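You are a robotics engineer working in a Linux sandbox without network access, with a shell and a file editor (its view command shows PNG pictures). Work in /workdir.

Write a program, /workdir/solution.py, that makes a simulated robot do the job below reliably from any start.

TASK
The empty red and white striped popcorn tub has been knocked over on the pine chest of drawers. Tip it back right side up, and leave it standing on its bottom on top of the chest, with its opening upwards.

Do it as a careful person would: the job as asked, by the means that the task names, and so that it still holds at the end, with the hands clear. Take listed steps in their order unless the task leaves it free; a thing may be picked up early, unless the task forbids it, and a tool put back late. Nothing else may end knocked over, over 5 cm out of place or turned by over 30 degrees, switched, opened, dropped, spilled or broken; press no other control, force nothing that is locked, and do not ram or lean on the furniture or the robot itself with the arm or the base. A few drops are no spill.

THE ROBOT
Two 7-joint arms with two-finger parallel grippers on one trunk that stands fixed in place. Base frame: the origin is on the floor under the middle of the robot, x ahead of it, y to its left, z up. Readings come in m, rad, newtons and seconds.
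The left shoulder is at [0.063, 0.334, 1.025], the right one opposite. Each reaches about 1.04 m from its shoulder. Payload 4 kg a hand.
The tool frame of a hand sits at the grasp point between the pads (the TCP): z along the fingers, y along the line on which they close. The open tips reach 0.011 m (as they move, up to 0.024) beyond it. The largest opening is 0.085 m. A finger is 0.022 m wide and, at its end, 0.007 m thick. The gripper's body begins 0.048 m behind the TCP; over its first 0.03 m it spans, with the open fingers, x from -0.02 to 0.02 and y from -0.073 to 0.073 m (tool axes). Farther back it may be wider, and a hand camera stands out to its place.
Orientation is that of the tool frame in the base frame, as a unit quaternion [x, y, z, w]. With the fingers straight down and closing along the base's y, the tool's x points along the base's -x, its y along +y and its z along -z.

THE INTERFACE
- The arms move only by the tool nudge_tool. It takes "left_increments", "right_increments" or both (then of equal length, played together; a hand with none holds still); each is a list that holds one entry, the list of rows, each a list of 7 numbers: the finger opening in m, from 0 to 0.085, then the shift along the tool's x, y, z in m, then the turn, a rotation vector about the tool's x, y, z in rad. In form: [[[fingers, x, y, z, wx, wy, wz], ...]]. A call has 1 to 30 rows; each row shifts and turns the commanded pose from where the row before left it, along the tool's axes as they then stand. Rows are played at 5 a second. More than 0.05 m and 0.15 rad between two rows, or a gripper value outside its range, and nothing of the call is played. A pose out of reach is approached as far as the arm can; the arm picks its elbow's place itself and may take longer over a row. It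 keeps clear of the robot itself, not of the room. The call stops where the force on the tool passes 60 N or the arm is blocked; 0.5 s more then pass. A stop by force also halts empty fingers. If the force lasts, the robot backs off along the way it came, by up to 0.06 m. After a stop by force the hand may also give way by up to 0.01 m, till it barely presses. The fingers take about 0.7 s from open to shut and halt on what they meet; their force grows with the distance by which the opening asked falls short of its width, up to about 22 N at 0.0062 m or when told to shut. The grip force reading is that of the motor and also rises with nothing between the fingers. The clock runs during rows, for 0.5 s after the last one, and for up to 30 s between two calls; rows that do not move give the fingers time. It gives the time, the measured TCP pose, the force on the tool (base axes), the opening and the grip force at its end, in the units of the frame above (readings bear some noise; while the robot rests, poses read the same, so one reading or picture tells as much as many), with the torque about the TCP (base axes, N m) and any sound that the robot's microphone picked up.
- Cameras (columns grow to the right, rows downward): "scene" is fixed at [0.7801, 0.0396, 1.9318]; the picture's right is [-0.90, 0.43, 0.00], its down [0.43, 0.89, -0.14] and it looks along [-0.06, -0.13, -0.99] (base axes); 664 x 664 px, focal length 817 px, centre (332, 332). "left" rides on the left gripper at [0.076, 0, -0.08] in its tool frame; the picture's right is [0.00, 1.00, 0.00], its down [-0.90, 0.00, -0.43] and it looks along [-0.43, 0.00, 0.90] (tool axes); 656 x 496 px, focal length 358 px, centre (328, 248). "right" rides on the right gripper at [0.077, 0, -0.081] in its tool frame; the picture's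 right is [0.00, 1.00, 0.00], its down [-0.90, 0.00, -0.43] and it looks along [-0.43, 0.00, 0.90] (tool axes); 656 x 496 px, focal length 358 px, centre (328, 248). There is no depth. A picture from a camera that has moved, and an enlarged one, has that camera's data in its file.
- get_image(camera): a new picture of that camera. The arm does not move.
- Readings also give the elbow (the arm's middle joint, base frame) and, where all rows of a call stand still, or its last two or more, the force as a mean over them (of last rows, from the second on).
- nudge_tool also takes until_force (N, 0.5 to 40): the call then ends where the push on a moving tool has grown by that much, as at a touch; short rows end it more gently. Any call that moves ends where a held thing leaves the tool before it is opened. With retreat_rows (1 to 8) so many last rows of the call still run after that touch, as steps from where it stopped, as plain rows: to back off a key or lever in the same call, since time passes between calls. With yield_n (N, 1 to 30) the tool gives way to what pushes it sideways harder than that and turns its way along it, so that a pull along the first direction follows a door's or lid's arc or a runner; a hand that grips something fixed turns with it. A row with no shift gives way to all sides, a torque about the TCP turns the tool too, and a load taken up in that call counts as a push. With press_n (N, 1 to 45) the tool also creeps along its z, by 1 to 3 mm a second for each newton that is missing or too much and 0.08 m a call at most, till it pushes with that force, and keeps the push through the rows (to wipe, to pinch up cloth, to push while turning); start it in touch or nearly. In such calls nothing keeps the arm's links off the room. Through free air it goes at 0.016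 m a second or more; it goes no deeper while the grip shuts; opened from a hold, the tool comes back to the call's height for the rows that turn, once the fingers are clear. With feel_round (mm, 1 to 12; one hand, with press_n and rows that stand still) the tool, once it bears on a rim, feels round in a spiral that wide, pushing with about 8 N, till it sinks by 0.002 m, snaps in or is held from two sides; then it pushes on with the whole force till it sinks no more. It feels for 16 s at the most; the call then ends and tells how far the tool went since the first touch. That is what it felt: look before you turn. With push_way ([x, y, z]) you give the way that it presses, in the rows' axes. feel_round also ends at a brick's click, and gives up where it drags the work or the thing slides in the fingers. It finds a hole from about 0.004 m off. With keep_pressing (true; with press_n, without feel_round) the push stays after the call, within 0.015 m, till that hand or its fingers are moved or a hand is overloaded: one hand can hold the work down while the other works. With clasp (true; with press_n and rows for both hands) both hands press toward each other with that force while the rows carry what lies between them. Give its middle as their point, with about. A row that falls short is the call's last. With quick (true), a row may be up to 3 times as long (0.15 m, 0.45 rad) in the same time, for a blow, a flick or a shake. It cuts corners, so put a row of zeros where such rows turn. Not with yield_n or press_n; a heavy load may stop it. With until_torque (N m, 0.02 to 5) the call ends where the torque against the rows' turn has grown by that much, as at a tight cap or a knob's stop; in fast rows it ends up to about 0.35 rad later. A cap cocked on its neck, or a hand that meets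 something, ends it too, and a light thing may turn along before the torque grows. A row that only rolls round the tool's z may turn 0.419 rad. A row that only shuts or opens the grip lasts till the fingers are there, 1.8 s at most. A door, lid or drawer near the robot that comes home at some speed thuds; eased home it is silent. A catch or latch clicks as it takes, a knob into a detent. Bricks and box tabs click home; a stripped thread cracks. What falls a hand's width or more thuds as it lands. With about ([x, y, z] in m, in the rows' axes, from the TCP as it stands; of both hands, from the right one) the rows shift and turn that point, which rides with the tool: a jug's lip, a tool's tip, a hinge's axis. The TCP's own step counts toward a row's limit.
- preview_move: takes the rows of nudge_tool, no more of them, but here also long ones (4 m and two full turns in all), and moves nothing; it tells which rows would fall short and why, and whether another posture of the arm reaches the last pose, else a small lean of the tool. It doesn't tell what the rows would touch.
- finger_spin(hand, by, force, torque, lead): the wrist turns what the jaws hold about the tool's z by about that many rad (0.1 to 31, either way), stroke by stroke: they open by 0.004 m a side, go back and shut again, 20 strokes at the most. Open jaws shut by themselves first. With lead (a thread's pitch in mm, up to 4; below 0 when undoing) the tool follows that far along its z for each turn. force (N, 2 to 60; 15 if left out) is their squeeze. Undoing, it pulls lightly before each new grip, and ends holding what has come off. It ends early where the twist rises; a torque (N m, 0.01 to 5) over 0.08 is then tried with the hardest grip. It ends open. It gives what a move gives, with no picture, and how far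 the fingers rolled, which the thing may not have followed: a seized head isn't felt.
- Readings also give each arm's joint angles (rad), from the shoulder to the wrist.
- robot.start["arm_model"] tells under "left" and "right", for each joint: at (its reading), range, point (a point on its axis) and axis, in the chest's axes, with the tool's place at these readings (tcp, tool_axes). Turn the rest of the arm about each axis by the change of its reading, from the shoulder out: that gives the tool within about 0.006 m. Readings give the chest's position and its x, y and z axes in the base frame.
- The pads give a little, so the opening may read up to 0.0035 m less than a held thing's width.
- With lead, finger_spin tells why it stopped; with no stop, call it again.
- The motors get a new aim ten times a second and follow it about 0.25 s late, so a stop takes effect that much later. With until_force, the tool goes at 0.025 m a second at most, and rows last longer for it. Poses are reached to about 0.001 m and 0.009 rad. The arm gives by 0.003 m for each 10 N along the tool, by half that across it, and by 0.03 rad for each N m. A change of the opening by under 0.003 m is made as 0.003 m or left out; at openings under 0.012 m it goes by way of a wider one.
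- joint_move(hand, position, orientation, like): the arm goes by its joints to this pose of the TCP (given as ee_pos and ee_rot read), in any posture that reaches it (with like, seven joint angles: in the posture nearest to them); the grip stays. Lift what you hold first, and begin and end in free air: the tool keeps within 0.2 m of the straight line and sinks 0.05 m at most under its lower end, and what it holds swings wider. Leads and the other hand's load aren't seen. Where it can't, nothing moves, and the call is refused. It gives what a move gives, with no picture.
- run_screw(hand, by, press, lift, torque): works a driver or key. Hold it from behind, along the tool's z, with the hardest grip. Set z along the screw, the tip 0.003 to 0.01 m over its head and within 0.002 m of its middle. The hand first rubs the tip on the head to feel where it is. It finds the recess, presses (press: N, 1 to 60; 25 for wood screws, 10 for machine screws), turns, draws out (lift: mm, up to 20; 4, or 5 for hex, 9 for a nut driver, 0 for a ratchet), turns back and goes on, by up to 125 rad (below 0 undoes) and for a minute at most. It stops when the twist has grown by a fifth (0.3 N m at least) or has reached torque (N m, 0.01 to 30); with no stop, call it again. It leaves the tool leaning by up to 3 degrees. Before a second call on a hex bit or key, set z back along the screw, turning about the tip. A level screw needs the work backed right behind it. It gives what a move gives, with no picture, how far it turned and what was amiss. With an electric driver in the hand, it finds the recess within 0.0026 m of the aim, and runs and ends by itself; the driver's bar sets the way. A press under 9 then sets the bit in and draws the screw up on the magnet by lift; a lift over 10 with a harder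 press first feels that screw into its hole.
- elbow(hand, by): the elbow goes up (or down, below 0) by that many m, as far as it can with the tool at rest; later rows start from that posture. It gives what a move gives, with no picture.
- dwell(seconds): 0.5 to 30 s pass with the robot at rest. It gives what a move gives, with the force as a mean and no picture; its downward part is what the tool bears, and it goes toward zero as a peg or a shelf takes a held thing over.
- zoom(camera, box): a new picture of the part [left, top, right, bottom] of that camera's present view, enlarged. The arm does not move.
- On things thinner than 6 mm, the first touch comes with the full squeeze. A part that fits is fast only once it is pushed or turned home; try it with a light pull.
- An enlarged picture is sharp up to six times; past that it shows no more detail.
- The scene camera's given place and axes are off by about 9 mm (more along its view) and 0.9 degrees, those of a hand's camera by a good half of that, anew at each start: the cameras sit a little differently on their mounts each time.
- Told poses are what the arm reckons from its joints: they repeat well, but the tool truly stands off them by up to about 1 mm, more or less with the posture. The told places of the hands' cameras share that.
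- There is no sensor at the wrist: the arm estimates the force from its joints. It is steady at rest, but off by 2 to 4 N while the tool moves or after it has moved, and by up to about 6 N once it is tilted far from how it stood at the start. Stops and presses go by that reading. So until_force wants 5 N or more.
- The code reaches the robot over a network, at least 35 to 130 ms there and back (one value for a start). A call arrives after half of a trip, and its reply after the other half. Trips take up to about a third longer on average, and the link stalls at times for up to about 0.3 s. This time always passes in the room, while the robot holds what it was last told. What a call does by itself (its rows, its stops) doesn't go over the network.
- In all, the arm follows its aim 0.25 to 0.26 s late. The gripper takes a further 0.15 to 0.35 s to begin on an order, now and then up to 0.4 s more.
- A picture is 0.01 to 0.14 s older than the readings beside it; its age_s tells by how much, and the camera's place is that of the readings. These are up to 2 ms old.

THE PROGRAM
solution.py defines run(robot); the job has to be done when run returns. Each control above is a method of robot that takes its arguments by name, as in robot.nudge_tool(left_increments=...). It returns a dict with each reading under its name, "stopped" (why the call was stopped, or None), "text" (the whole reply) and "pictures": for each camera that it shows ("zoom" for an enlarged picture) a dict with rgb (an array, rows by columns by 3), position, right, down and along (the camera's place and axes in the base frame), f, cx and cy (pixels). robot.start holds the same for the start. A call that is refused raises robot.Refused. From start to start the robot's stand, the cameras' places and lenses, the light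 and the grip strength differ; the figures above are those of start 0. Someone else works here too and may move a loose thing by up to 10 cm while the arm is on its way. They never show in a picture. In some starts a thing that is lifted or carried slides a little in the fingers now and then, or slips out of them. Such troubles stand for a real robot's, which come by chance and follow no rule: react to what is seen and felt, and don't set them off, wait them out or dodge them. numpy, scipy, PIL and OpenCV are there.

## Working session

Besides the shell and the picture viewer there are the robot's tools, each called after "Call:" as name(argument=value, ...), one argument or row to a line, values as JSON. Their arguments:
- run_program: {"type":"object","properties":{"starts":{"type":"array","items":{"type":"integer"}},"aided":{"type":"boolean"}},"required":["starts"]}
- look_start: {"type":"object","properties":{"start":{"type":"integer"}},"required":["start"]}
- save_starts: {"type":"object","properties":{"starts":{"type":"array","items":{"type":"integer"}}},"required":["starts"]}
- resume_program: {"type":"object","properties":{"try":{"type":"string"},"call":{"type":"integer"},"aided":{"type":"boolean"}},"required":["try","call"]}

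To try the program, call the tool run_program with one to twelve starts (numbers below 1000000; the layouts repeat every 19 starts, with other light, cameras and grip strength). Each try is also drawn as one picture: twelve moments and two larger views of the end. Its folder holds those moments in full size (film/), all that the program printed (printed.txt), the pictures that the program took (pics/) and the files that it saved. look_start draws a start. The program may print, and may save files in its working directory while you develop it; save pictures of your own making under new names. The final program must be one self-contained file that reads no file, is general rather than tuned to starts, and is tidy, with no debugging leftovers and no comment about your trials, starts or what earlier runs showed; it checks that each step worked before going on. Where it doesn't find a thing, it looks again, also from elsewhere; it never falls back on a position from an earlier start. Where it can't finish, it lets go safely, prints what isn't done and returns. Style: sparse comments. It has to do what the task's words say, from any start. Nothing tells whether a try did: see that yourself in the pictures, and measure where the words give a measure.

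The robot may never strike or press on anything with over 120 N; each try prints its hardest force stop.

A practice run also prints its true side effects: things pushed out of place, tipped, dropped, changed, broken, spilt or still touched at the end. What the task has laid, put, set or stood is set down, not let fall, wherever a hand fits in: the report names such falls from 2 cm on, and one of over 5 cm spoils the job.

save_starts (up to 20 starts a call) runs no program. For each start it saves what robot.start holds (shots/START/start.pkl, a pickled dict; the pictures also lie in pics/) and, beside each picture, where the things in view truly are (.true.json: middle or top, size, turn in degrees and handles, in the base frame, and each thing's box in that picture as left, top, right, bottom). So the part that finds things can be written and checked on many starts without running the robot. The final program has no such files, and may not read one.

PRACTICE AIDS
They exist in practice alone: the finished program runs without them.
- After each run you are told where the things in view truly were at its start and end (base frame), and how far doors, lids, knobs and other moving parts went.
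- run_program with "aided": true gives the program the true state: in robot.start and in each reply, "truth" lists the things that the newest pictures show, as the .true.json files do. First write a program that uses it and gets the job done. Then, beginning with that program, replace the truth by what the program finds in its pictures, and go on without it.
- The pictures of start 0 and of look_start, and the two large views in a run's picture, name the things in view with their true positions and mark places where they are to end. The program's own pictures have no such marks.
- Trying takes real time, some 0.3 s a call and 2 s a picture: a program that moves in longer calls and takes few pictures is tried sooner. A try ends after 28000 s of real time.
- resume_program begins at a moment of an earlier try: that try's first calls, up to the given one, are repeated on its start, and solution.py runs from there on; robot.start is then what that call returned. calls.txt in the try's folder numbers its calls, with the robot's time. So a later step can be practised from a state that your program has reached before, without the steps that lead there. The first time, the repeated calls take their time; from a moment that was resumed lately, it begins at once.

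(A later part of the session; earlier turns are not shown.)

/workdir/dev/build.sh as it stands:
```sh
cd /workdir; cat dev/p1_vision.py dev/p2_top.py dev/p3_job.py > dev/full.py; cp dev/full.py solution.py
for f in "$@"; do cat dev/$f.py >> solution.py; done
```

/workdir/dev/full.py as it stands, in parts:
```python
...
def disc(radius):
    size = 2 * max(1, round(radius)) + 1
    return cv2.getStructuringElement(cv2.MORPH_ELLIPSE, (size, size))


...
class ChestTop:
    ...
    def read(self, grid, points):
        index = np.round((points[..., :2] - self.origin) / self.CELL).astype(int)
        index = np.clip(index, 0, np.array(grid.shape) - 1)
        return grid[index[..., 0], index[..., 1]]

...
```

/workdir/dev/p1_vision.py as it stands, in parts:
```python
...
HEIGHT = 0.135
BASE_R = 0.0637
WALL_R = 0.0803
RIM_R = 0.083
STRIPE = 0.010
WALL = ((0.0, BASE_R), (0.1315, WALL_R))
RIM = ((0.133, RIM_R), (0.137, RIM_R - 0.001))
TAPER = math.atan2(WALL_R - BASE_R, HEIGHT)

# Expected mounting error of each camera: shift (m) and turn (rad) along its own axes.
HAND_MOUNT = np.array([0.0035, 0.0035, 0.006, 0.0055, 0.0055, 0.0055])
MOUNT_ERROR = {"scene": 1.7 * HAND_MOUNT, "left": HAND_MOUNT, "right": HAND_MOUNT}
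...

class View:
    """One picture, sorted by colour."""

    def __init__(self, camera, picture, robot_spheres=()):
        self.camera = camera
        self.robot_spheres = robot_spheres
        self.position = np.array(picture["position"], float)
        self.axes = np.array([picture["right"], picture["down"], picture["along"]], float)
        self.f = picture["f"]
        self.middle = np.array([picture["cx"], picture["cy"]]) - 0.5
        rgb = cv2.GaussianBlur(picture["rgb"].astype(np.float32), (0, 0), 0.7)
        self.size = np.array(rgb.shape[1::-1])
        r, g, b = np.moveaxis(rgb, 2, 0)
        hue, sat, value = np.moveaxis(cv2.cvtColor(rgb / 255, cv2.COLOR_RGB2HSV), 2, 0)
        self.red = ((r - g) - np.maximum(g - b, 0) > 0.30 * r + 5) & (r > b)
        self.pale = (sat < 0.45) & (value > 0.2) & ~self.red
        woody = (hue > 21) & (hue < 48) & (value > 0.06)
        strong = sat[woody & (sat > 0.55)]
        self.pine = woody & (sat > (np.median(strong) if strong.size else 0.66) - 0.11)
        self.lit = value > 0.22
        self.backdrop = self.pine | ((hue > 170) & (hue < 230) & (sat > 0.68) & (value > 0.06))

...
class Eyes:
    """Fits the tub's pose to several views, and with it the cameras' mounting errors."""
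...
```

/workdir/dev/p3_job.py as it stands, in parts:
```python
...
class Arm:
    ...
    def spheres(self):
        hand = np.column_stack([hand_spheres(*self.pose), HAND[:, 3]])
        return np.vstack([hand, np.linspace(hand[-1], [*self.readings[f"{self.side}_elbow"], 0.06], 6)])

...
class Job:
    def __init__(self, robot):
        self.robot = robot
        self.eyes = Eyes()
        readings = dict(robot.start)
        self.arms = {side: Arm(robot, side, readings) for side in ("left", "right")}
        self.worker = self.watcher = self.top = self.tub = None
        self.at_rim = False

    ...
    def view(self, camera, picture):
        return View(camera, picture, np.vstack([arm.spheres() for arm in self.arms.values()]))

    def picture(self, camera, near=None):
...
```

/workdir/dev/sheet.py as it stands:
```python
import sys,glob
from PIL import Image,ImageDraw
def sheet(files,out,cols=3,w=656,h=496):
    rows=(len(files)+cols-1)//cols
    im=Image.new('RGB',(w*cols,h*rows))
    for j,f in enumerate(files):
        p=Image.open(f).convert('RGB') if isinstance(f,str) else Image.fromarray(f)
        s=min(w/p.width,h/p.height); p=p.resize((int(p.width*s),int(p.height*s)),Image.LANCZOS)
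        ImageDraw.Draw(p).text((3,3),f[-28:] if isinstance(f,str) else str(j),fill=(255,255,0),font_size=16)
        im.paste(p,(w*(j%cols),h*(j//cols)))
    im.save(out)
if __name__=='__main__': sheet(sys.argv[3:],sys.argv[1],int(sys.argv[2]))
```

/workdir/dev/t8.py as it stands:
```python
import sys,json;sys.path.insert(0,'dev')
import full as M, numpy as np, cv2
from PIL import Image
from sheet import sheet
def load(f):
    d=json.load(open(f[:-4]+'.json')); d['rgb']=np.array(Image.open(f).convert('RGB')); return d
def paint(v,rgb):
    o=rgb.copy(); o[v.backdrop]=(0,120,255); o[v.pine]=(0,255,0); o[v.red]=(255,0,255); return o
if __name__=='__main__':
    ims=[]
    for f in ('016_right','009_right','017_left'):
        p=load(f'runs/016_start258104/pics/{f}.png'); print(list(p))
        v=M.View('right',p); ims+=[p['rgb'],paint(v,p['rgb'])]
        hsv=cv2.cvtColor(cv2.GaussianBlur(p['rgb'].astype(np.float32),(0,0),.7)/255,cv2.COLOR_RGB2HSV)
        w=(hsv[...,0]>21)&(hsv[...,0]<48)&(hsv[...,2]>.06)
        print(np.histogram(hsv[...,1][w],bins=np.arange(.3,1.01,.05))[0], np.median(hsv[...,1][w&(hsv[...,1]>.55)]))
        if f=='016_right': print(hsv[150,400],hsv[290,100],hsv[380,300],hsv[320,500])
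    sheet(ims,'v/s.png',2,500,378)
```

View /workdir/v/s.png

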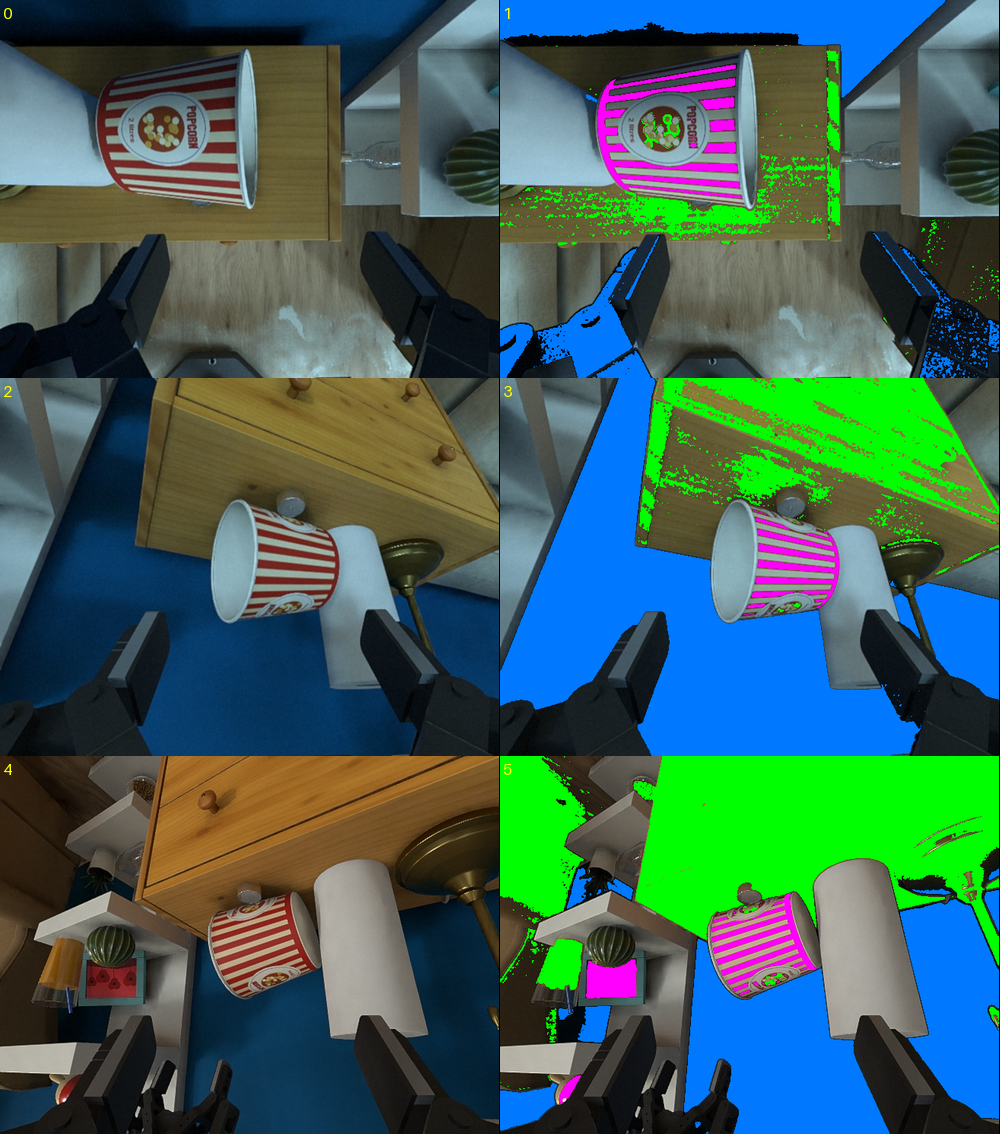

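```bash
cd /workdir && ls runs | sed 's/_start.*//' | uniq -c | tr '\n' ' '; ls shots | wc -l; ls runs/015_start20011/pics | grep png | tr '\n' ' '; cat > dev/t9.py <<'E'
import sys,json,glob;sys.path.insert(0,'dev')
import full as M, numpy as np, cv2
from t8 import load
def stripes(rgb):
    rgb=cv2.GaussianBlur(rgb.astype(np.float32),(0,0),.7)
    r,g,b=np.moveaxis(rgb,2,0)
    red=((r-g)-np.maximum(g-b,0)>.3*r+5)&(r>b)
    closed=cv2.morphologyEx(red.astype(np.uint8),cv2.MORPH_CLOSE,M.disc(10))
    bt=cv2.erode(((closed>0)&~red).astype(np.uint8),M.disc(1))>0
    return np.median(rgb[bt],0),np.median(rgb[cv2.erode(red.astype(np.uint8),M.disc(1))>0],0)
def lc(c): return np.log(c[0]/c[1]),np.log(c[2]/c[1])
rows=[]
for d in sorted(glob.glob('runs/01[0456]_start*')):
    fs=sorted(glob.glob(d+'/pics/*_right.png'))
    ov=[f for f in fs[2:] if json.load(open(f[:-4]+'.json'))['along'][2]<-.95]
    if not ov: continue
    p=load(ov[0]); rgb=p['rgb']
    w,r=stripes(rgb)
    pine=np.median(rgb[120:260,370:410].reshape(-1,3),0); floor=np.median(rgb[340:400,260:400].reshape(-1,3),0)
    rows.append([*lc(pine),*lc(w),*lc(r),*lc(floor),pine[1],w[1]])
    print(d[5:].ljust(18),pine,w,r,floor) if len(rows)%4==0 or '258104' in d else 0
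R=np.array(rows); np.set_printoptions(precision=3,suppress=True,linewidth=150)
print(len(R));print(R.mean(0),R.std(0),R.min(0),R.max(0),sep='\n')
for k in(0,4,6):
    D=R[:,k:k+2]-R[:,2:4]; print(k,D.mean(0),D.std(0),D.min(0),D.max(0), [np.polyfit(R[:,2+j],R[:,k+j],1) for j in (0,1)])
E
python dev/t9.py
```

```text
      1 002       1 003      12 004       1 005      12 006       1 008       3 009      12 010       8 011       6 012       8 013      12 014      12 015      12 016 39
000_left.png 000_right.png 000_scene.png 001_scene.png 002_right.png 003_left.png 009_right.png 010_left.png 011_zoom.png 016_right.png 017_left.png 018_zoom.png 023_right.png 024_left.png 025_zoom.png 027_right.png 028_left.png 029_zoom.png 034_right.png 035_left.png 036_zoom.png 040_right.png 041_left.png 042_zoom.png 044_right.png 045_left.png 046_zoom.png 050_right.png 051_left.png 052_zoom.png 010_start303       [146. 104.  52.] [180.48807 158.67722 134.70076] [132.81993   39.34343   27.214458] [142. 111.  85.]
010_start307       [103.  72.  35.] [129.63623 113.64     95.90794] [97.07324  27.594023 18.301315] [104.  81.  61.]
010_start311       [157. 108.  53.] [181.5734  156.4436  130.63864] [138.33234   40.46543   27.670483] [151. 115.  83.]
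014_start12323     [116.  86.  41.] [139.28856  122.522606  97.4259  ] [103.27385   30.681465  18.78709 ] [142. 119.  90.]
014_start5056      [150. 100.  45.] [178.11407 149.07495 120.37578] [134.28453   37.673183  23.3591  ] [174. 131.  91.]
014_start9090      [158. 117.  58.] [188.40149 168.43567 142.83084] [142.17291   43.419613  31.611225] [159. 129.  97.]
015_start20314     [133.  91.  41.] [159.434   136.17291 108.37464] [115.03027   31.144012  18.464275] [141. 106.  76.]
015_start20718     [118.  85.  42.] [141.66614 128.9362  111.17913] [106.22323   31.466301  21.36987 ] [130. 107.  84.]
015_start21122     [136.  99.  47.] [165.6099   147.36877  120.742615] [120.633736  35.757828  22.82631 ] [135. 108.  79.]
016_start258104    [100.  92.  51.] [137.47072 142.48083 132.63324] [92.86068  30.540676 27.201818] [114. 117. 101.]
016_start431       [175. 114.  53.] [217.69733 175.03485 138.9281 ] [164.7175    46.458725  27.330002] [155. 107.  73.]
016_start66013     [145. 106.  49.] [177.32509 157.14574 127.70118] [133.69899   40.95457   25.107206] [152. 121.  83.]
016_start999983    [144. 107.  53.] [175.15176 158.49261 135.03938] [130.87943   40.162502  26.181274] [136. 110.  82.]
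48
[  0.346  -0.732   0.146  -0.197   1.236  -0.434   0.255  -0.314  96.375 144.183]
[ 0.053  0.046  0.044  0.04   0.048  0.076  0.058  0.047 13.247 18.58 ]
[  0.083  -0.808  -0.036  -0.266   1.112  -0.577  -0.026  -0.393  72.    109.507]
[  0.429  -0.59    0.218  -0.072   1.337  -0.116   0.371  -0.147 126.    184.424]
0 [ 0.2   -0.534] [0.023 0.023] [ 0.119 -0.585] [ 0.239 -0.491] [array([1.082, 0.188]), array([ 0.984, -0.538])]
4 [ 1.09  -0.237] [0.037 0.049] [ 1.017 -0.311] [ 1.19  -0.044] [array([0.752, 1.126]), array([ 1.584, -0.122])]
6 [ 0.109 -0.116] [0.028 0.035] [ 0.01  -0.195] [ 0.163 -0.044] [array([1.153, 0.087]), array([ 0.821, -0.152])]
```

```bash
cd /workdir && cat > dev/t10.py <<'E'
import sys,json,glob;sys.path.insert(0,'dev')
import full as M, numpy as np, cv2
from t8 import load
from multiprocessing import Pool
def stripes(rgb):
    rgb=cv2.GaussianBlur(rgb.astype(np.float32),(0,0),.7)
    r,g,b=np.moveaxis(rgb,2,0)
    red=((r-g)-np.maximum(g-b,0)>.3*r+5)&(r>b)
    closed=cv2.morphologyEx(red.astype(np.uint8),cv2.MORPH_CLOSE,M.disc(10))
    bt=(cv2.erode(((closed>0)&~red).astype(np.uint8),M.disc(1))>0)&(rgb.min(2)>.4*rgb.max(2))&(g>45)
    if bt.sum()<30: return np.nan,np.nan,bt.sum()
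    c=rgb[bt]; return *np.median(np.log(c[:,[0,2]]/c[:,[1]]),0),bt.sum()
def one(d):
    o={}
    for f in sorted(glob.glob(d+'/pics/*.png'))[3:]:
        cam=f.split('_')[-1][:-4].replace('zoom','scene')
        o.setdefault(cam,[]).append(stripes(load(f)['rgb']))
    return d,{k:np.array(v) for k,v in o.items()}
if __name__=='__main__':
    np.set_printoptions(precision=2,suppress=True,linewidth=170)
    A=Pool(8).map(one,sorted(glob.glob('runs/01[0456]_start*')))
    for d,o in A:
        if '258104' in d or '20011' in d or '_start431' in d:
            for k,v in o.items(): print(d[5:],k,'\n',v[:10].T)
    for k in('right','left','scene'):
        m=np.array([np.nanmedian(o[k][:,:2],0) for d,o in A]); s=np.array([np.nanstd(o[k][:,:2],0) for d,o in A])
        print(k,m.mean(0),m.std(0),'within',s.mean(0),s.max(0)); print(np.sort(m[:,0])[[0,1,2,3,-3,-2,-1]],np.sort(m[:,1])[[0,1,2,-4,-3,-2,-1]])
E
nproc; python dev/t10.py
```

```text
2
015_start20011 scene 
 [[    0.15     0.11     0.1      0.12     0.13     0.15      nan      nan     0.2 ]
 [   -0.11    -0.17    -0.17    -0.18    -0.18    -0.2       nan      nan    -0.23]
 [ 2335.   12296.   11885.   11954.   11066.    6647.       2.       1.     799.  ]]
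015_start20011 right 
 [[   0.18    0.14    0.12    0.18    0.14    0.18    0.17    0.17    0.14]
 [  -0.21   -0.23   -0.21   -0.28   -0.27   -0.32   -0.3    -0.3    -0.24]
 [1802.   4298.   9227.   6337.   4170.   4091.   3958.   3961.   7003.  ]]
015_start20011 left 
 [[   0.16    0.12    0.12    0.15    0.16    0.16    0.18    0.19    0.19]
 [  -0.19   -0.19   -0.19   -0.21   -0.25   -0.25   -0.23   -0.24   -0.24]
 [1507.   3942.   3974.   3910.   3777.   4248.   2559.   2354.   2669.  ]]
016_start258104 scene 
 [[    0.08     0.04     0.04     0.05     0.04     0.04     0.04     0.05     0.04     0.04]
 [   -0.1     -0.16    -0.16    -0.16    -0.16    -0.16    -0.16    -0.16    -0.16    -0.16]
 [ 3170.   12650.   12564.   12440.   12427.   12419.   12521.   12471.   12396.   12964.  ]]
016_start258104 right 
 [[  -0.05   -0.11   -0.15   -0.11   -0.15   -0.11   -0.15   -0.11   -0.15   -0.11]
 [  -0.07   -0.07   -0.06   -0.07   -0.06   -0.07   -0.06   -0.08   -0.06   -0.07]
 [1420.   4089.   6240.   4050.   6135.   4146.   6222.   4132.   6185.   4099.  ]]
016_start258104 left 
 [[   0.16    0.12    0.12    0.12    0.12    0.11    0.11    0.12    0.11    0.12]
 [  -0.19   -0.2    -0.19   -0.2    -0.2    -0.2    -0.2    -0.2    -0.19   -0.2 ]
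 [1082.   4152.   4188.   4414.   4132.   4411.   4464.   4412.   4403.   4388.  ]]
016_start431 scene 
 [[    0.14     0.09     0.08     0.08     0.09     0.11     0.19     0.2      0.19]
 [   -0.16    -0.21    -0.19    -0.22    -0.2     -0.2     -0.21    -0.22    -0.21]
 [ 2719.   11671.   11660.   11661.   11046.    7268.     930.     889.    1285.  ]]
016_start431 right 
 [[   0.22    0.17    0.15    0.2     0.19    0.19    0.2     0.21    0.17]
 [  -0.25   -0.27   -0.25   -0.29   -0.28   -0.29   -0.3    -0.31   -0.28]
 [2061.   4536.   8902.   7692.   5402.   4977.   5061.   4947.   8056.  ]]
016_start431 left 
 [[   0.13    0.14    0.14    0.17    0.17    0.18    0.18    0.2     0.2 ]
 [  -0.24   -0.25   -0.24   -0.26   -0.26   -0.27   -0.27   -0.28   -0.28]
 [1971.   4457.   4459.   4428.   4392.   4731.   2836.   2609.   2893.  ]]
right [ 0.11 -0.22] [0.05 0.04] within [0.02 0.02] [0.05 0.04]
[-0.11  0.03  0.05  0.07  0.18  0.19  0.2 ] [-0.3  -0.28 -0.28 -0.18 -0.18 -0.13 -0.07]
left [ 0.14 -0.21] [0.03 0.03] within [0.02 0.02] [0.05 0.04]
[0.05 0.07 0.09 0.09 0.19 0.2  0.2 ] [-0.26 -0.26 -0.26 -0.16 -0.16 -0.16 -0.15]
scene [ 0.09 -0.16] [0.04 0.04] within [0.04 0.02] [0.06 0.04]
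[0.   0.01 0.02 0.03 0.17 0.19 0.21] [-0.26 -0.22 -0.22 -0.11 -0.11 -0.1  -0.09]
```

Call:
save_starts(
  starts=[30001,30002,30003,30004,30005,30006,30007,30008,30009,30010,30011,30012,30013,30014,30015,30016,30017,30018,30019,30020],
)

```text
shots/30001: start.pkl, pics/000_scene.true.json, pics/000_right.true.json, pics/000_left.true.json
shots/30002: start.pkl, pics/000_scene.true.json, pics/000_right.true.json, pics/000_left.true.json
shots/30003: start.pkl, pics/000_scene.true.json, pics/000_right.true.json, pics/000_left.true.json
shots/30004: start.pkl, pics/000_scene.true.json, pics/000_right.true.json, pics/000_left.true.json
shots/30005: start.pkl, pics/000_scene.true.json, pics/000_right.true.json, pics/000_left.true.json
shots/30006: start.pkl, pics/000_scene.true.json, pics/000_right.true.json, pics/000_left.true.json
shots/30007: start.pkl, pics/000_scene.true.json, pics/000_right.true.json, pics/000_left.true.json
shots/30008: start.pkl, pics/000_scene.true.json, pics/000_right.true.json, pics/000_left.true.json
shots/30009: start.pkl, pics/000_scene.true.json, pics/000_right.true.json, pics/000_left.true.json
shots/30010: start.pkl, pics/000_scene.true.json, pics/000_right.true.json, pics/000_left.true.json
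shots/30011: start.pkl, pics/000_scene.true.json, pics/000_right.true.json, pics/000_left.true.json
shots/30012: start.pkl, pics/000_scene.true.json, pics/000_right.true.json, pics/000_left.true.json
shots/30013: start.pkl, pics/000_scene.true.json, pics/000_right.true.json, pics/000_left.true.json
shots/30014: start.pkl, pics/000_scene.true.json, pics/000_right.true.json, pics/000_left.true.json
shots/30015: start.pkl, pics/000_scene.true.json, pics/000_right.true.json, pics/000_left.true.json
shots/30016: start.pkl, pics/000_scene.true.json, pics/000_right.true.json, pics/000_left.true.json
shots/30017: start.pkl, pics/000_scene.true.json, pics/000_right.true.json, pics/000_left.true.json
shots/30018: start.pkl, pics/000_scene.true.json, pics/000_right.true.json, pics/000_left.true.json
shots/30019: start.pkl, pics/000_scene.true.json, pics/000_right.true.json, pics/000_left.true.json
shots/30020: start.pkl, pics/000_scene.true.json, pics/000_right.true.json, pics/000_left.true.json
```

Call:
save_starts(
  starts=[401,402,403,404,405,406,407,408,409,410,411,412,413,414,415,416,417,418,419,420],
)

```text
shots/401: start.pkl, pics/000_scene.true.json, pics/000_right.true.json, pics/000_left.true.json
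shots/402: start.pkl, pics/000_scene.true.json, pics/000_right.true.json, pics/000_left.true.json
shots/403: start.pkl, pics/000_scene.true.json, pics/000_right.true.json, pics/000_left.true.json
shots/404: start.pkl, pics/000_scene.true.json, pics/000_right.true.json, pics/000_left.true.json
shots/405: start.pkl, pics/000_scene.true.json, pics/000_right.true.json, pics/000_left.true.json
shots/406: start.pkl, pics/000_scene.true.json, pics/000_right.true.json, pics/000_left.true.json
shots/407: start.pkl, pics/000_scene.true.json, pics/000_right.true.json, pics/000_left.true.json
shots/408: start.pkl, pics/000_scene.true.json, pics/000_right.true.json, pics/000_left.true.json
shots/409: start.pkl, pics/000_scene.true.json, pics/000_right.true.json, pics/000_left.true.json
shots/410: start.pkl, pics/000_scene.true.json, pics/000_right.true.json, pics/000_left.true.json
shots/411: start.pkl, pics/000_scene.true.json, pics/000_right.true.json, pics/000_left.true.json
shots/412: start.pkl, pics/000_scene.true.json, pics/000_right.true.json, pics/000_left.true.json
shots/413: start.pkl, pics/000_scene.true.json, pics/000_right.true.json, pics/000_left.true.json
shots/414: start.pkl, pics/000_scene.true.json, pics/000_right.true.json, pics/000_left.true.json
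shots/415: start.pkl, pics/000_scene.true.json, pics/000_right.true.json, pics/000_left.true.json
shots/416: start.pkl, pics/000_scene.true.json, pics/000_right.true.json, pics/000_left.true.json
shots/417: start.pkl, pics/000_scene.true.json, pics/000_right.true.json, pics/000_left.true.json
shots/418: start.pkl, pics/000_scene.true.json, pics/000_right.true.json, pics/000_left.true.json
shots/419: start.pkl, pics/000_scene.true.json, pics/000_right.true.json, pics/000_left.true.json
shots/420: start.pkl, pics/000_scene.true.json, pics/000_right.true.json, pics/000_left.true.json
```

Call:
save_starts(
  starts=[441,442,443,444,445,446,447,448,449,450,451,452,453,454,455,456,457,458,459,460],
)

```text
shots/441: start.pkl, pics/000_scene.true.json, pics/000_right.true.json, pics/000_left.true.json
shots/442: start.pkl, pics/000_scene.true.json, pics/000_right.true.json, pics/000_left.true.json
shots/443: start.pkl, pics/000_scene.true.json, pics/000_right.true.json, pics/000_left.true.json
shots/444: start.pkl, pics/000_scene.true.json, pics/000_right.true.json, pics/000_left.true.json
shots/445: start.pkl, pics/000_scene.true.json, pics/000_right.true.json, pics/000_left.true.json
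shots/446: start.pkl, pics/000_scene.true.json, pics/000_right.true.json, pics/000_left.true.json
shots/447: start.pkl, pics/000_scene.true.json, pics/000_right.true.json, pics/000_left.true.json
shots/448: start.pkl, pics/000_scene.true.json, pics/000_right.true.json, pics/000_left.true.json
shots/449: start.pkl, pics/000_scene.true.json, pics/000_right.true.json, pics/000_left.true.json
shots/450: start.pkl, pics/000_scene.true.json, pics/000_right.true.json, pics/000_left.true.json
shots/451: start.pkl, pics/000_scene.true.json, pics/000_right.true.json, pics/000_left.true.json
shots/452: start.pkl, pics/000_scene.true.json, pics/000_right.true.json, pics/000_left.true.json
shots/453: start.pkl, pics/000_scene.true.json, pics/000_right.true.json, pics/000_left.true.json
shots/454: start.pkl, pics/000_scene.true.json, pics/000_right.true.json, pics/000_left.true.json
shots/455: start.pkl, pics/000_scene.true.json, pics/000_right.true.json, pics/000_left.true.json
shots/456: start.pkl, pics/000_scene.true.json, pics/000_right.true.json, pics/000_left.true.json
shots/457: start.pkl, pics/000_scene.true.json, pics/000_right.true.json, pics/000_left.true.json
shots/458: start.pkl, pics/000_scene.true.json, pics/000_right.true.json, pics/000_left.true.json
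shots/459: start.pkl, pics/000_scene.true.json, pics/000_right.true.json, pics/000_left.true.json
shots/460: start.pkl, pics/000_scene.true.json, pics/000_right.true.json, pics/000_left.true.json
```

Call:
save_starts(
  starts=[461,462,463,464,465,466,467,468,469,470,471,472,473,474,475,476,477,478,479,480],
)

```text
shots/461: start.pkl, pics/000_scene.true.json, pics/000_right.true.json, pics/000_left.true.json
shots/462: start.pkl, pics/000_scene.true.json, pics/000_right.true.json, pics/000_left.true.json
shots/463: start.pkl, pics/000_scene.true.json, pics/000_right.true.json, pics/000_left.true.json
shots/464: start.pkl, pics/000_scene.true.json, pics/000_right.true.json, pics/000_left.true.json
shots/465: start.pkl, pics/000_scene.true.json, pics/000_right.true.json, pics/000_left.true.json
shots/466: start.pkl, pics/000_scene.true.json, pics/000_right.true.json, pics/000_left.true.json
shots/467: start.pkl, pics/000_scene.true.json, pics/000_right.true.json, pics/000_left.true.json
shots/468: start.pkl, pics/000_scene.true.json, pics/000_right.true.json, pics/000_left.true.json
shots/469: start.pkl, pics/000_scene.true.json, pics/000_right.true.json, pics/000_left.true.json
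shots/470: start.pkl, pics/000_scene.true.json, pics/000_right.true.json, pics/000_left.true.json
shots/471: start.pkl, pics/000_scene.true.json, pics/000_right.true.json, pics/000_left.true.json
shots/472: start.pkl, pics/000_scene.true.json, pics/000_right.true.json, pics/000_left.true.json
shots/473: start.pkl, pics/000_scene.true.json, pics/000_right.true.json, pics/000_left.true.json
shots/474: start.pkl, pics/000_scene.true.json, pics/000_right.true.json, pics/000_left.true.json
shots/475: start.pkl, pics/000_scene.true.json, pics/000_right.true.json, pics/000_left.true.json
shots/476: start.pkl, pics/000_scene.true.json, pics/000_right.true.json, pics/000_left.true.json
shots/477: start.pkl, pics/000_scene.true.json, pics/000_right.true.json, pics/000_left.true.json
shots/478: start.pkl, pics/000_scene.true.json, pics/000_right.true.json, pics/000_left.true.json
shots/479: start.pkl, pics/000_scene.true.json, pics/000_right.true.json, pics/000_left.true.json
shots/480: start.pkl, pics/000_scene.true.json, pics/000_right.true.json, pics/000_left.true.json
```

Call:
save_starts(
  starts=[481,482,483,484,485,486,487,488,489,490,491,492,493,494,495,496,497,498,499,500],
)

```text
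shots/481: start.pkl, pics/000_scene.true.json, pics/000_right.true.json, pics/000_left.true.json
shots/482: start.pkl, pics/000_scene.true.json, pics/000_right.true.json, pics/000_left.true.json
shots/483: start.pkl, pics/000_scene.true.json, pics/000_right.true.json, pics/000_left.true.json
shots/484: start.pkl, pics/000_scene.true.json, pics/000_right.true.json, pics/000_left.true.json
shots/485: start.pkl, pics/000_scene.true.json, pics/000_right.true.json, pics/000_left.true.json
shots/486: start.pkl, pics/000_scene.true.json, pics/000_right.true.json, pics/000_left.true.json
shots/487: start.pkl, pics/000_scene.true.json, pics/000_right.true.json, pics/000_left.true.json
shots/488: start.pkl, pics/000_scene.true.json, pics/000_right.true.json, pics/000_left.true.json
shots/489: start.pkl, pics/000_scene.true.json, pics/000_right.true.json, pics/000_left.true.json
shots/490: start.pkl, pics/000_scene.true.json, pics/000_right.true.json, pics/000_left.true.json
shots/491: start.pkl, pics/000_scene.true.json, pics/000_right.true.json, pics/000_left.true.json
shots/492: start.pkl, pics/000_scene.true.json, pics/000_right.true.json, pics/000_left.true.json
shots/493: start.pkl, pics/000_scene.true.json, pics/000_right.true.json, pics/000_left.true.json
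shots/494: start.pkl, pics/000_scene.true.json, pics/000_right.true.json, pics/000_left.true.json
shots/495: start.pkl, pics/000_scene.true.json, pics/000_right.true.json, pics/000_left.true.json
shots/496: start.pkl, pics/000_scene.true.json, pics/000_right.true.json, pics/000_left.true.json
shots/497: start.pkl, pics/000_scene.true.json, pics/000_right.true.json, pics/000_left.true.json
shots/498: start.pkl, pics/000_scene.true.json, pics/000_right.true.json, pics/000_left.true.json
shots/499: start.pkl, pics/000_scene.true.json, pics/000_right.true.json, pics/000_left.true.json
shots/500: start.pkl, pics/000_scene.true.json, pics/000_right.true.json, pics/000_left.true.json
```

Call:
save_starts(
  starts=[501,502,503,504,505,506,507,508,509,510,511,512,513,514,515,516,517,518,519,258104],
)

```text
shots/501: start.pkl, pics/000_scene.true.json, pics/000_right.true.json, pics/000_left.true.json
shots/502: start.pkl, pics/000_scene.true.json, pics/000_right.true.json, pics/000_left.true.json
shots/503: start.pkl, pics/000_scene.true.json, pics/000_right.true.json, pics/000_left.true.json
shots/504: start.pkl, pics/000_scene.true.json, pics/000_right.true.json, pics/000_left.true.json
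shots/505: start.pkl, pics/000_scene.true.json, pics/000_right.true.json, pics/000_left.true.json
shots/506: start.pkl, pics/000_scene.true.json, pics/000_right.true.json, pics/000_left.true.json
shots/507: start.pkl, pics/000_scene.true.json, pics/000_right.true.json, pics/000_left.true.json
shots/508: start.pkl, pics/000_scene.true.json, pics/000_right.true.json, pics/000_left.true.json
shots/509: start.pkl, pics/000_scene.true.json, pics/000_right.true.json, pics/000_left.true.json
shots/510: start.pkl, pics/000_scene.true.json, pics/000_right.true.json, pics/000_left.true.json
shots/511: start.pkl, pics/000_scene.true.json, pics/000_right.true.json, pics/000_left.true.json
shots/512: start.pkl, pics/000_scene.true.json, pics/000_right.true.json, pics/000_left.true.json
shots/513: start.pkl, pics/000_scene.true.json, pics/000_right.true.json, pics/000_left.true.json
shots/514: start.pkl, pics/000_scene.true.json, pics/000_right.true.json, pics/000_left.true.json
shots/515: start.pkl, pics/000_scene.true.json, pics/000_right.true.json, pics/000_left.true.json
shots/516: start.pkl, pics/000_scene.true.json, pics/000_right.true.json, pics/000_left.true.json
shots/517: start.pkl, pics/000_scene.true.json, pics/000_right.true.json, pics/000_left.true.json
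shots/518: start.pkl, pics/000_scene.true.json, pics/000_right.true.json, pics/000_left.true.json
shots/519: start.pkl, pics/000_scene.true.json, pics/000_right.true.json, pics/000_left.true.json
shots/258104: start.pkl, pics/000_scene.true.json, pics/000_right.true.json, pics/000_left.true.json
```

```bash
cd /workdir && cat > dev/t11.py <<'E'
import sys,json,glob;sys.path.insert(0,'dev')
import numpy as np, cv2
from PIL import Image
import matplotlib; matplotlib.use('Agg'); import matplotlib.pyplot as plt
E
python -c "import matplotlib" 2>&1; cat > dev/t11.py <<'E'
import sys,json,glob;sys.path.insert(0,'dev')
import numpy as np, cv2
from PIL import Image
from sheet import sheet
S={}
for d in glob.glob('shots/*')+glob.glob('runs/01[0456]_start*'):
    S[int(d.replace('start','/').split('/')[-1])]=d
ns=sorted(S); print(len(ns))
ims=[]
for cam in('right','left','scene'):
    R=[]
    for n in ns:
        a=np.array(Image.open(f'{S[n]}/pics/000_{cam}.png').convert('RGB')).astype(np.float32)
        b=cv2.GaussianBlur(a,(0,0),2)[::3,::3].reshape(-1,3)
        m=b[b[:,1]>60]
        R.append([*np.median(np.log(m[:,[0,2]]/m[:,[1]]),0),np.log(a[...,1].mean()),np.log(np.abs(a-cv2.GaussianBlur(a,(0,0),1)).mean())])
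    R=np.array(R); med=np.median(R,0); sd=1.48*np.median(abs(R-med),0); print(cam,med.round(2),sd.round(3))
    for j,name in enumerate(('r/g','b/g','lum','grain')):
        o=np.argsort(R[:,j]); print(' ',name,[(ns[i],round(float(R[i,j]-med[j]),2)) for i in list(o[:4])+list(o[-4:])])
    for j,s in((0,0),(0,-1),(2,0),(2,-1),(1,0),(1,-1)): ims.append(f'{S[ns[np.argsort(R[:,j])[s]]]}/pics/000_{cam}.png')
sheet(ims,'v/s.png',6,240,200)
E
python dev/t11.py
```

```text
Traceback (most recent call last):
  File "<string>", line 1, in <module>
    import matplotlib
ModuleNotFoundError: No module named 'matplotlib'
206
right [ 0.21 -0.28  4.51  0.87] [0.041 0.054 0.139 0.299]
  r/g [(258104, -0.26), (471, -0.16), (419, -0.1), (494, -0.08), (417, 0.08), (209, 0.08), (431, 0.09), (502, 0.11)]
  b/g [(209, -0.15), (17, -0.12), (502, -0.12), (466, -0.1), (504, 0.11), (12, 0.11), (258104, 0.11), (494, 0.13)]
  lum [(307, -0.35), (455, -0.33), (30009, -0.27), (30019, -0.26), (4, 0.29), (20920, 0.31), (216, 0.34), (8089, 0.37)]
  grain [(308, -0.68), (511, -0.68), (457, -0.61), (18, -0.6), (303, 0.51), (20314, 0.51), (413, 0.52), (20920, 0.58)]
left [ 0.09 -0.16  4.55  0.82] [0.036 0.036 0.149 0.26 ]
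  r/g [(304, -0.13), (446, -0.12), (493, -0.1), (9090, -0.09), (431, 0.1), (203, 0.1), (485, 0.11), (7, 0.12)]
  b/g [(7, -0.1), (431, -0.09), (479, -0.08), (485, -0.08), (1012, 0.07), (446, 0.08), (304, 0.1), (214, 0.11)]
  lum [(497, -0.37), (305, -0.36), (452, -0.27), (1, -0.25), (2023, 0.35), (30004, 0.36), (30017, 0.36), (30011, 0.38)]
  grain [(479, -0.83), (402, -0.81), (480, -0.8), (452, -0.71), (502, 0.54), (30012, 0.56), (464, 0.58), (498, 0.63)]
scene [ 0.09 -0.14  4.56  1.07] [0.039 0.035 0.134 0.246]
  r/g [(416, -0.17), (519, -0.11), (504, -0.09), (493, -0.09), (508, 0.07), (30013, 0.09), (308, 0.1), (467238, 0.1)]
  b/g [(480, -0.1), (467238, -0.1), (502, -0.08), (66013, -0.08), (218, 0.09), (416, 0.09), (513, 0.09), (504, 0.11)]
  lum [(391556, -0.31), (8, -0.27), (418, -0.22), (202, -0.2), (21021, 0.25), (30017, 0.28), (487, 0.28), (504, 0.41)]
  grain [(391556, -0.51), (30019, -0.42), (30014, -0.4), (216, -0.4), (20112, 0.38), (999983, 0.4), (211, 0.4), (21021, 0.4)]
```

View /workdir/v/s.png

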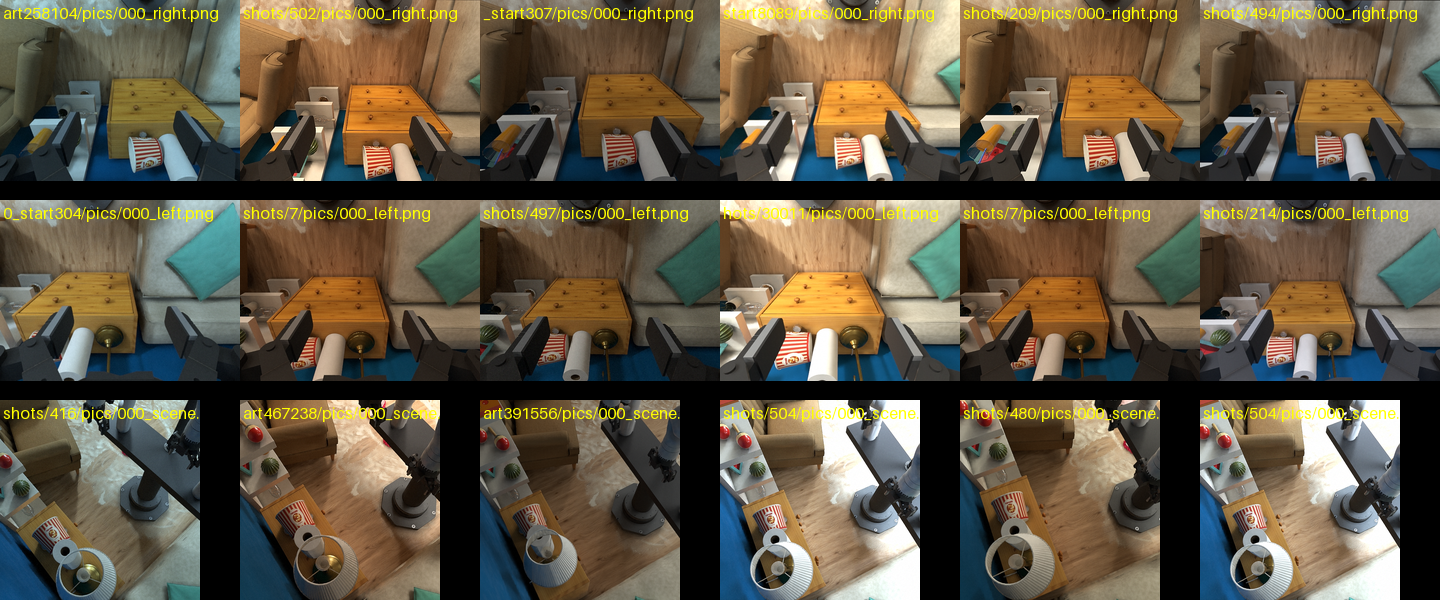

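```bash
cd /workdir && python - <<'E'
p='dev/p1_vision.py'; s=open(p).read()
s=s.replace("""STRIPE = 0.010
""","""STRIPE = 0.010
""")
s=s.replace("""TAPER = math.atan2(WALL_R - BASE_R, HEIGHT)
""","""TAPER = math.atan2(WALL_R - BASE_R, HEIGHT)
CREAM = np.array([1.13, 1.0, 0.82])  # the pale stripes' colour
""")
s=s.replace('''class View:
    """One picture, sorted by colour."""

    def __init__(self, camera, picture, robot_spheres=()):
''','''def is_red(rgb):
    r, g, b = np.moveaxis(rgb, 2, 0)
    return ((r - g) - np.maximum(g - b, 0) > 0.30 * r + 5) & (r > b)


class WhiteBalance:
    """Takes out one camera's colour cast, judged by its best look so far at the tub's pale stripes."""

    def __init__(self):
        self.gains, self.evidence = np.ones(3, np.float32), 150

    def apply(self, rgb):
        red, green = is_red(rgb * self.gains).astype(np.uint8), rgb[..., 1]
        between = cv2.erode(cv2.morphologyEx(red, cv2.MORPH_CLOSE, disc(10)) - red, disc(1)) > 0
        colours = rgb[between & (green > np.maximum(1.8 * cv2.erode(green, disc(6)), 45))]
        colours = colours[(colours.min(1) > 0.35 * colours.max(1)) & (colours.max(1) < 250)]
        if len(colours) > self.evidence:
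            self.gains = np.clip(CREAM / np.median(colours / colours[:, 1:2], 0), 0.65, 1.5).astype(np.float32)
            self.evidence = len(colours)
        return rgb * self.gains


class View:
    """One picture, sorted by colour."""

    def __init__(self, camera, picture, balance, robot_spheres):
''')
s=s.replace('''        rgb = cv2.GaussianBlur(picture["rgb"].astype(np.float32), (0, 0), 0.7)
        self.size = np.array(rgb.shape[1::-1])
        r, g, b = np.moveaxis(rgb, 2, 0)
''','''        rgb = balance.apply(cv2.GaussianBlur(picture["rgb"].astype(np.float32), (0, 0), 0.7))
        self.size = np.array(rgb.shape[1::-1])
''')
s=s.replace('''        self.red = ((r - g) - np.maximum(g - b, 0) > 0.30 * r + 5) & (r > b)
''','''        self.red = is_red(rgb)
''')
open(p,'w').write(s)
p='dev/p3_job.py'; s=open(p).read()
s=s.replace('''        self.eyes = Eyes()
''','''        self.eyes = Eyes()
        self.balances = {camera: WhiteBalance() for camera in MOUNT_ERROR}
''')
s=s.replace('''        return View(camera, picture, np.vstack([arm.spheres() for arm in self.arms.values()]))
''','''        return View(camera, picture, self.balances[camera], np.vstack([arm.spheres() for arm in self.arms.values()]))
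''')
open(p,'w').write(s)
E
sh dev/build.sh; cat > dev/t12.py <<'E'
import sys,json,glob;sys.path.insert(0,'dev')
import full as M, numpy as np, cv2
from t8 import load,paint
from sheet import sheet
from multiprocessing import Pool
class Off:
    def apply(s,r): return r
CASTS=[(1,1,1),(.75,1,1.1),(1.25,1,.85),(1,.85,1),(1,1.2,1),(1,1,1.3),(1,1,.75),(1.5,1.5,1.5),(.6,.6,.6)]
def one(d):
    fs=sorted(glob.glob(d+'/pics/*_right.png'))[1:4]
    out=[]
    for c in CASTS:
        wb=M.WhiteBalance()
        for f in fs:
            p=load(f); p['rgb']=np.clip(p['rgb']*np.array(c),0,255).astype(np.uint8); v=M.View('right',p,wb,())
        v0=M.View('right',p,Off(),())
        out.append([x for w in(v0,v) for x in(w.pine[120:260,370:410].mean(),w.pine[340:400,260:400].mean())]+list(np.log(wb.gains*c)[[0,2]]-np.log(c[1])))
    return out
if __name__=='__main__':
    np.set_printoptions(precision=2,suppress=True,linewidth=170)
    ds=sorted(glob.glob('runs/01[456]_start*'))
    A=np.array(Pool(2).map(one,ds))
    for i,c in enumerate(CASTS):
        a=A[:,i]; print(c,'old pine min/mean %.2f %.2f floor max %.2f | new pine min/mean %.2f %.2f floor max %.2f'%(a[:,0].min(),a[:,0].mean(),a[:,1].max(),a[:,2].min(),a[:,2].mean(),a[:,3].max()),'gain dev',abs(a[:,4:]-A[:,0,4:]).max(0))
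E
time python dev/t12.py
```

```text
(1, 1, 1) old pine min/mean 0.09 0.97 floor max 0.00 | new pine min/mean 1.00 1.00 floor max 0.03 gain dev [0. 0.]
(0.75, 1, 1.1) old pine min/mean 0.00 0.10 floor max 0.00 | new pine min/mean 1.00 1.00 floor max 0.03 gain dev [0.16 0.06]
(1.25, 1, 0.85) old pine min/mean 1.00 1.00 floor max 1.00 | new pine min/mean 1.00 1.00 floor max 0.08 gain dev [0.04 0.08]
(1, 0.85, 1) old pine min/mean 0.86 0.99 floor max 0.00 | new pine min/mean 1.00 1.00 floor max 0.03 gain dev [0.01 0.01]
(1, 1.2, 1) old pine min/mean 0.00 0.75 floor max 0.00 | new pine min/mean 1.00 1.00 floor max 0.04 gain dev [0.05 0.06]
(1, 1, 1.3) old pine min/mean 0.00 0.97 floor max 0.00 | new pine min/mean 1.00 1.00 floor max 0.03 gain dev [0.02 0.03]
(1, 1, 0.75) old pine min/mean 0.00 0.97 floor max 0.75 | new pine min/mean 1.00 1.00 floor max 0.03 gain dev [0.01 0.03]
(1.5, 1.5, 1.5) old pine min/mean 0.09 0.97 floor max 0.01 | new pine min/mean 1.00 1.00 floor max 0.12 gain dev [0.05 0.1 ]
(0.6, 0.6, 0.6) old pine min/mean 0.10 0.97 floor max 0.00 | new pine min/mean 1.00 1.00 floor max 0.03 gain dev [0.03 0.06]
real	0m23.414s
user	0m38.562s
sys	0m4.192s
```

```bash
cd /workdir && cat > dev/t13.py <<'E'
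import sys,json,glob;sys.path.insert(0,'dev')
import full as M, numpy as np, cv2
from t8 import load,paint
from sheet import sheet
R=[]
for d in sorted(glob.glob('runs/01[0456]_start*')):
    fs=sorted(glob.glob(d+'/pics/*_right.png'))[1:4]; wb=M.WhiteBalance()
    for f in fs: p=load(f); v=M.View('right',p,wb,())
    if p['along'][2]>-.95: continue
    rgb=wb.apply(cv2.GaussianBlur(p['rgb'].astype(np.float32),(0,0),.7)); hsv=cv2.cvtColor(rgb/255,cv2.COLOR_RGB2HSV)
    w=(hsv[...,0]>21)&(hsv[...,0]<48)&(hsv[...,2]>.06); thr=np.median(hsv[...,1][w&(hsv[...,1]>.55)])-.11
    R.append((v.pine[330:400,230:430].mean(),d[5:],paint(v,np.clip(rgb,0,255).astype(np.uint8)),thr,np.percentile(hsv[120:260,370:410,1],2),np.percentile(hsv[330:400,230:430,1],95),np.percentile(hsv[120:260,370:410,0],[2,98])))
R.sort(key=lambda r:-r[0])
for r in R[:5]+R[-2:]+[r for r in R if '258104' in r[1]]: print(r[1],*[np.round(x,2) for x in (r[0],*r[3:])])
print(np.min([r[4]-r[3] for r in R]),np.min([r[6][0] for r in R]),np.max([r[6][1] for r in R]))
sheet([r[2] for r in R[:3]+[r for r in R if '258104' in r[1]]],'v/s.png',2,500,378)
E
python dev/t13.py
```

```text
010_start303 0.08 0.55 0.63 0.64 [29.6  32.97]
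014_start10101 0.05 0.57 0.65 0.58 [30.31 33.74]
016_start5872 0.04 0.55 0.62 0.54 [29.9  33.35]
016_start391556 0.01 0.55 0.63 0.53 [29.71 33.31]
015_start20920 0.0 0.57 0.65 0.54 [30.58 33.26]
016_start803317 0.0 0.57 0.65 0.51 [29.81 32.63]
016_start999983 0.0 0.55 0.63 0.49 [30.61 33.61]
016_start258104 0.0 0.54 0.63 0.44 [30.87 33.76]
0.06800276 29.597176322937013 34.24993392944336
```

View /workdir/v/s.png

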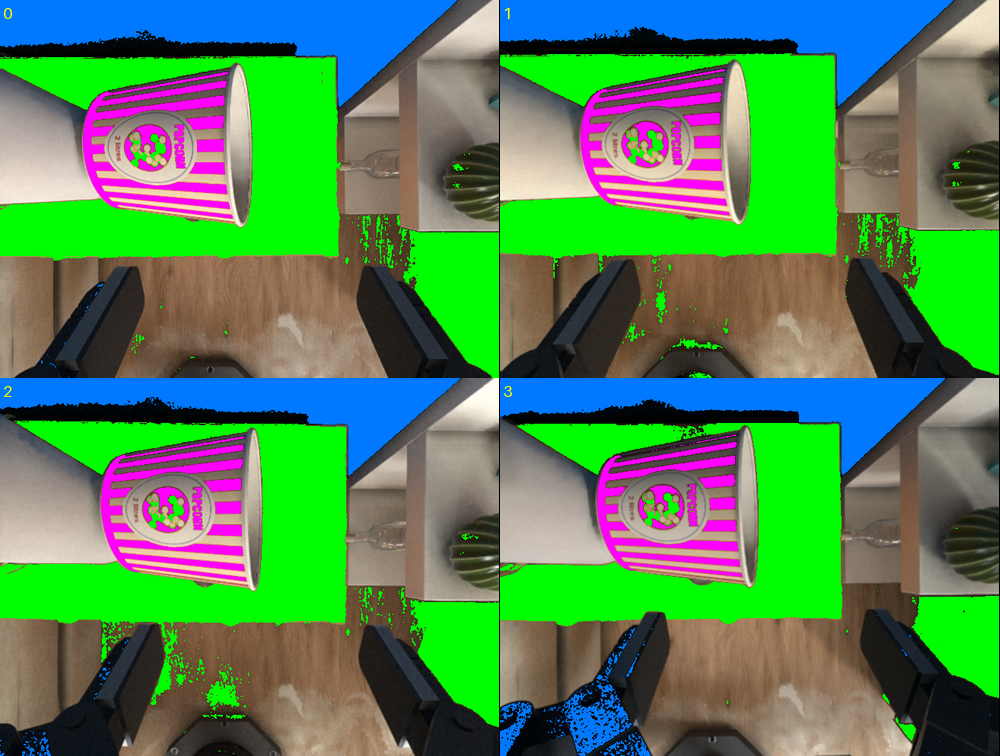

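```bash
cd /workdir && cat > dev/t14.py <<'E'
import sys,json,glob;sys.path.insert(0,'dev')
import full as M, numpy as np, cv2
from t8 import load,paint
np.set_printoptions(precision=2,suppress=True,linewidth=170)
R=[]
for d in sorted(glob.glob('runs/01[0456]_start*')):
    fs=sorted(glob.glob(d+'/pics/*_right.png'))[1:4]; wb=M.WhiteBalance()
    for f in fs: p=load(f); v=M.View('right',p,wb,())
    rgb=wb.apply(cv2.GaussianBlur(p['rgb'].astype(np.float32),(0,0),.7))+.5; hsv=cv2.cvtColor(rgb/255,cv2.COLOR_RGB2HSV)
    y=np.log(rgb[...,1]/rgb[...,2])
    top=np.zeros(y.shape,bool); top[80:300,:430]=1; top&=cv2.erode(v.pine.astype(np.uint8),M.disc(3))>0
    fl=np.zeros(y.shape,bool); fl[345:400,130:520]=1; fl&=(hsv[...,0]<48)&(hsv[...,2]>.1)&(hsv[...,1]>.3); fl[:,480:]=0
    m=np.median(y[top]); h=np.median(hsv[...,0][top])
    R.append([m,*(np.percentile(y[top],[1,5])-m),*(np.percentile(y[fl],[50,90,98])-m),h,*(np.percentile(hsv[...,0][top],[1,5])-h),*(np.percentile(hsv[...,0][fl],[50,90,98])-h)])
R=np.array(R); print(R.min(0),R.mean(0),R.max(0),sep='\n')
E
python dev/t14.py
```

```text
[ 0.7  -0.15 -0.1  -0.5  -0.47 -0.43 30.83 -3.2  -2.37 -5.66 -4.85 -4.44]
[ 0.74 -0.11 -0.07 -0.41 -0.36 -0.33 31.55 -2.52 -1.78 -4.22 -3.05 -2.22]
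[ 0.78 -0.08 -0.06 -0.35 -0.29 -0.25 32.47 -1.88 -1.3  -1.16  0.22  2.04]
```

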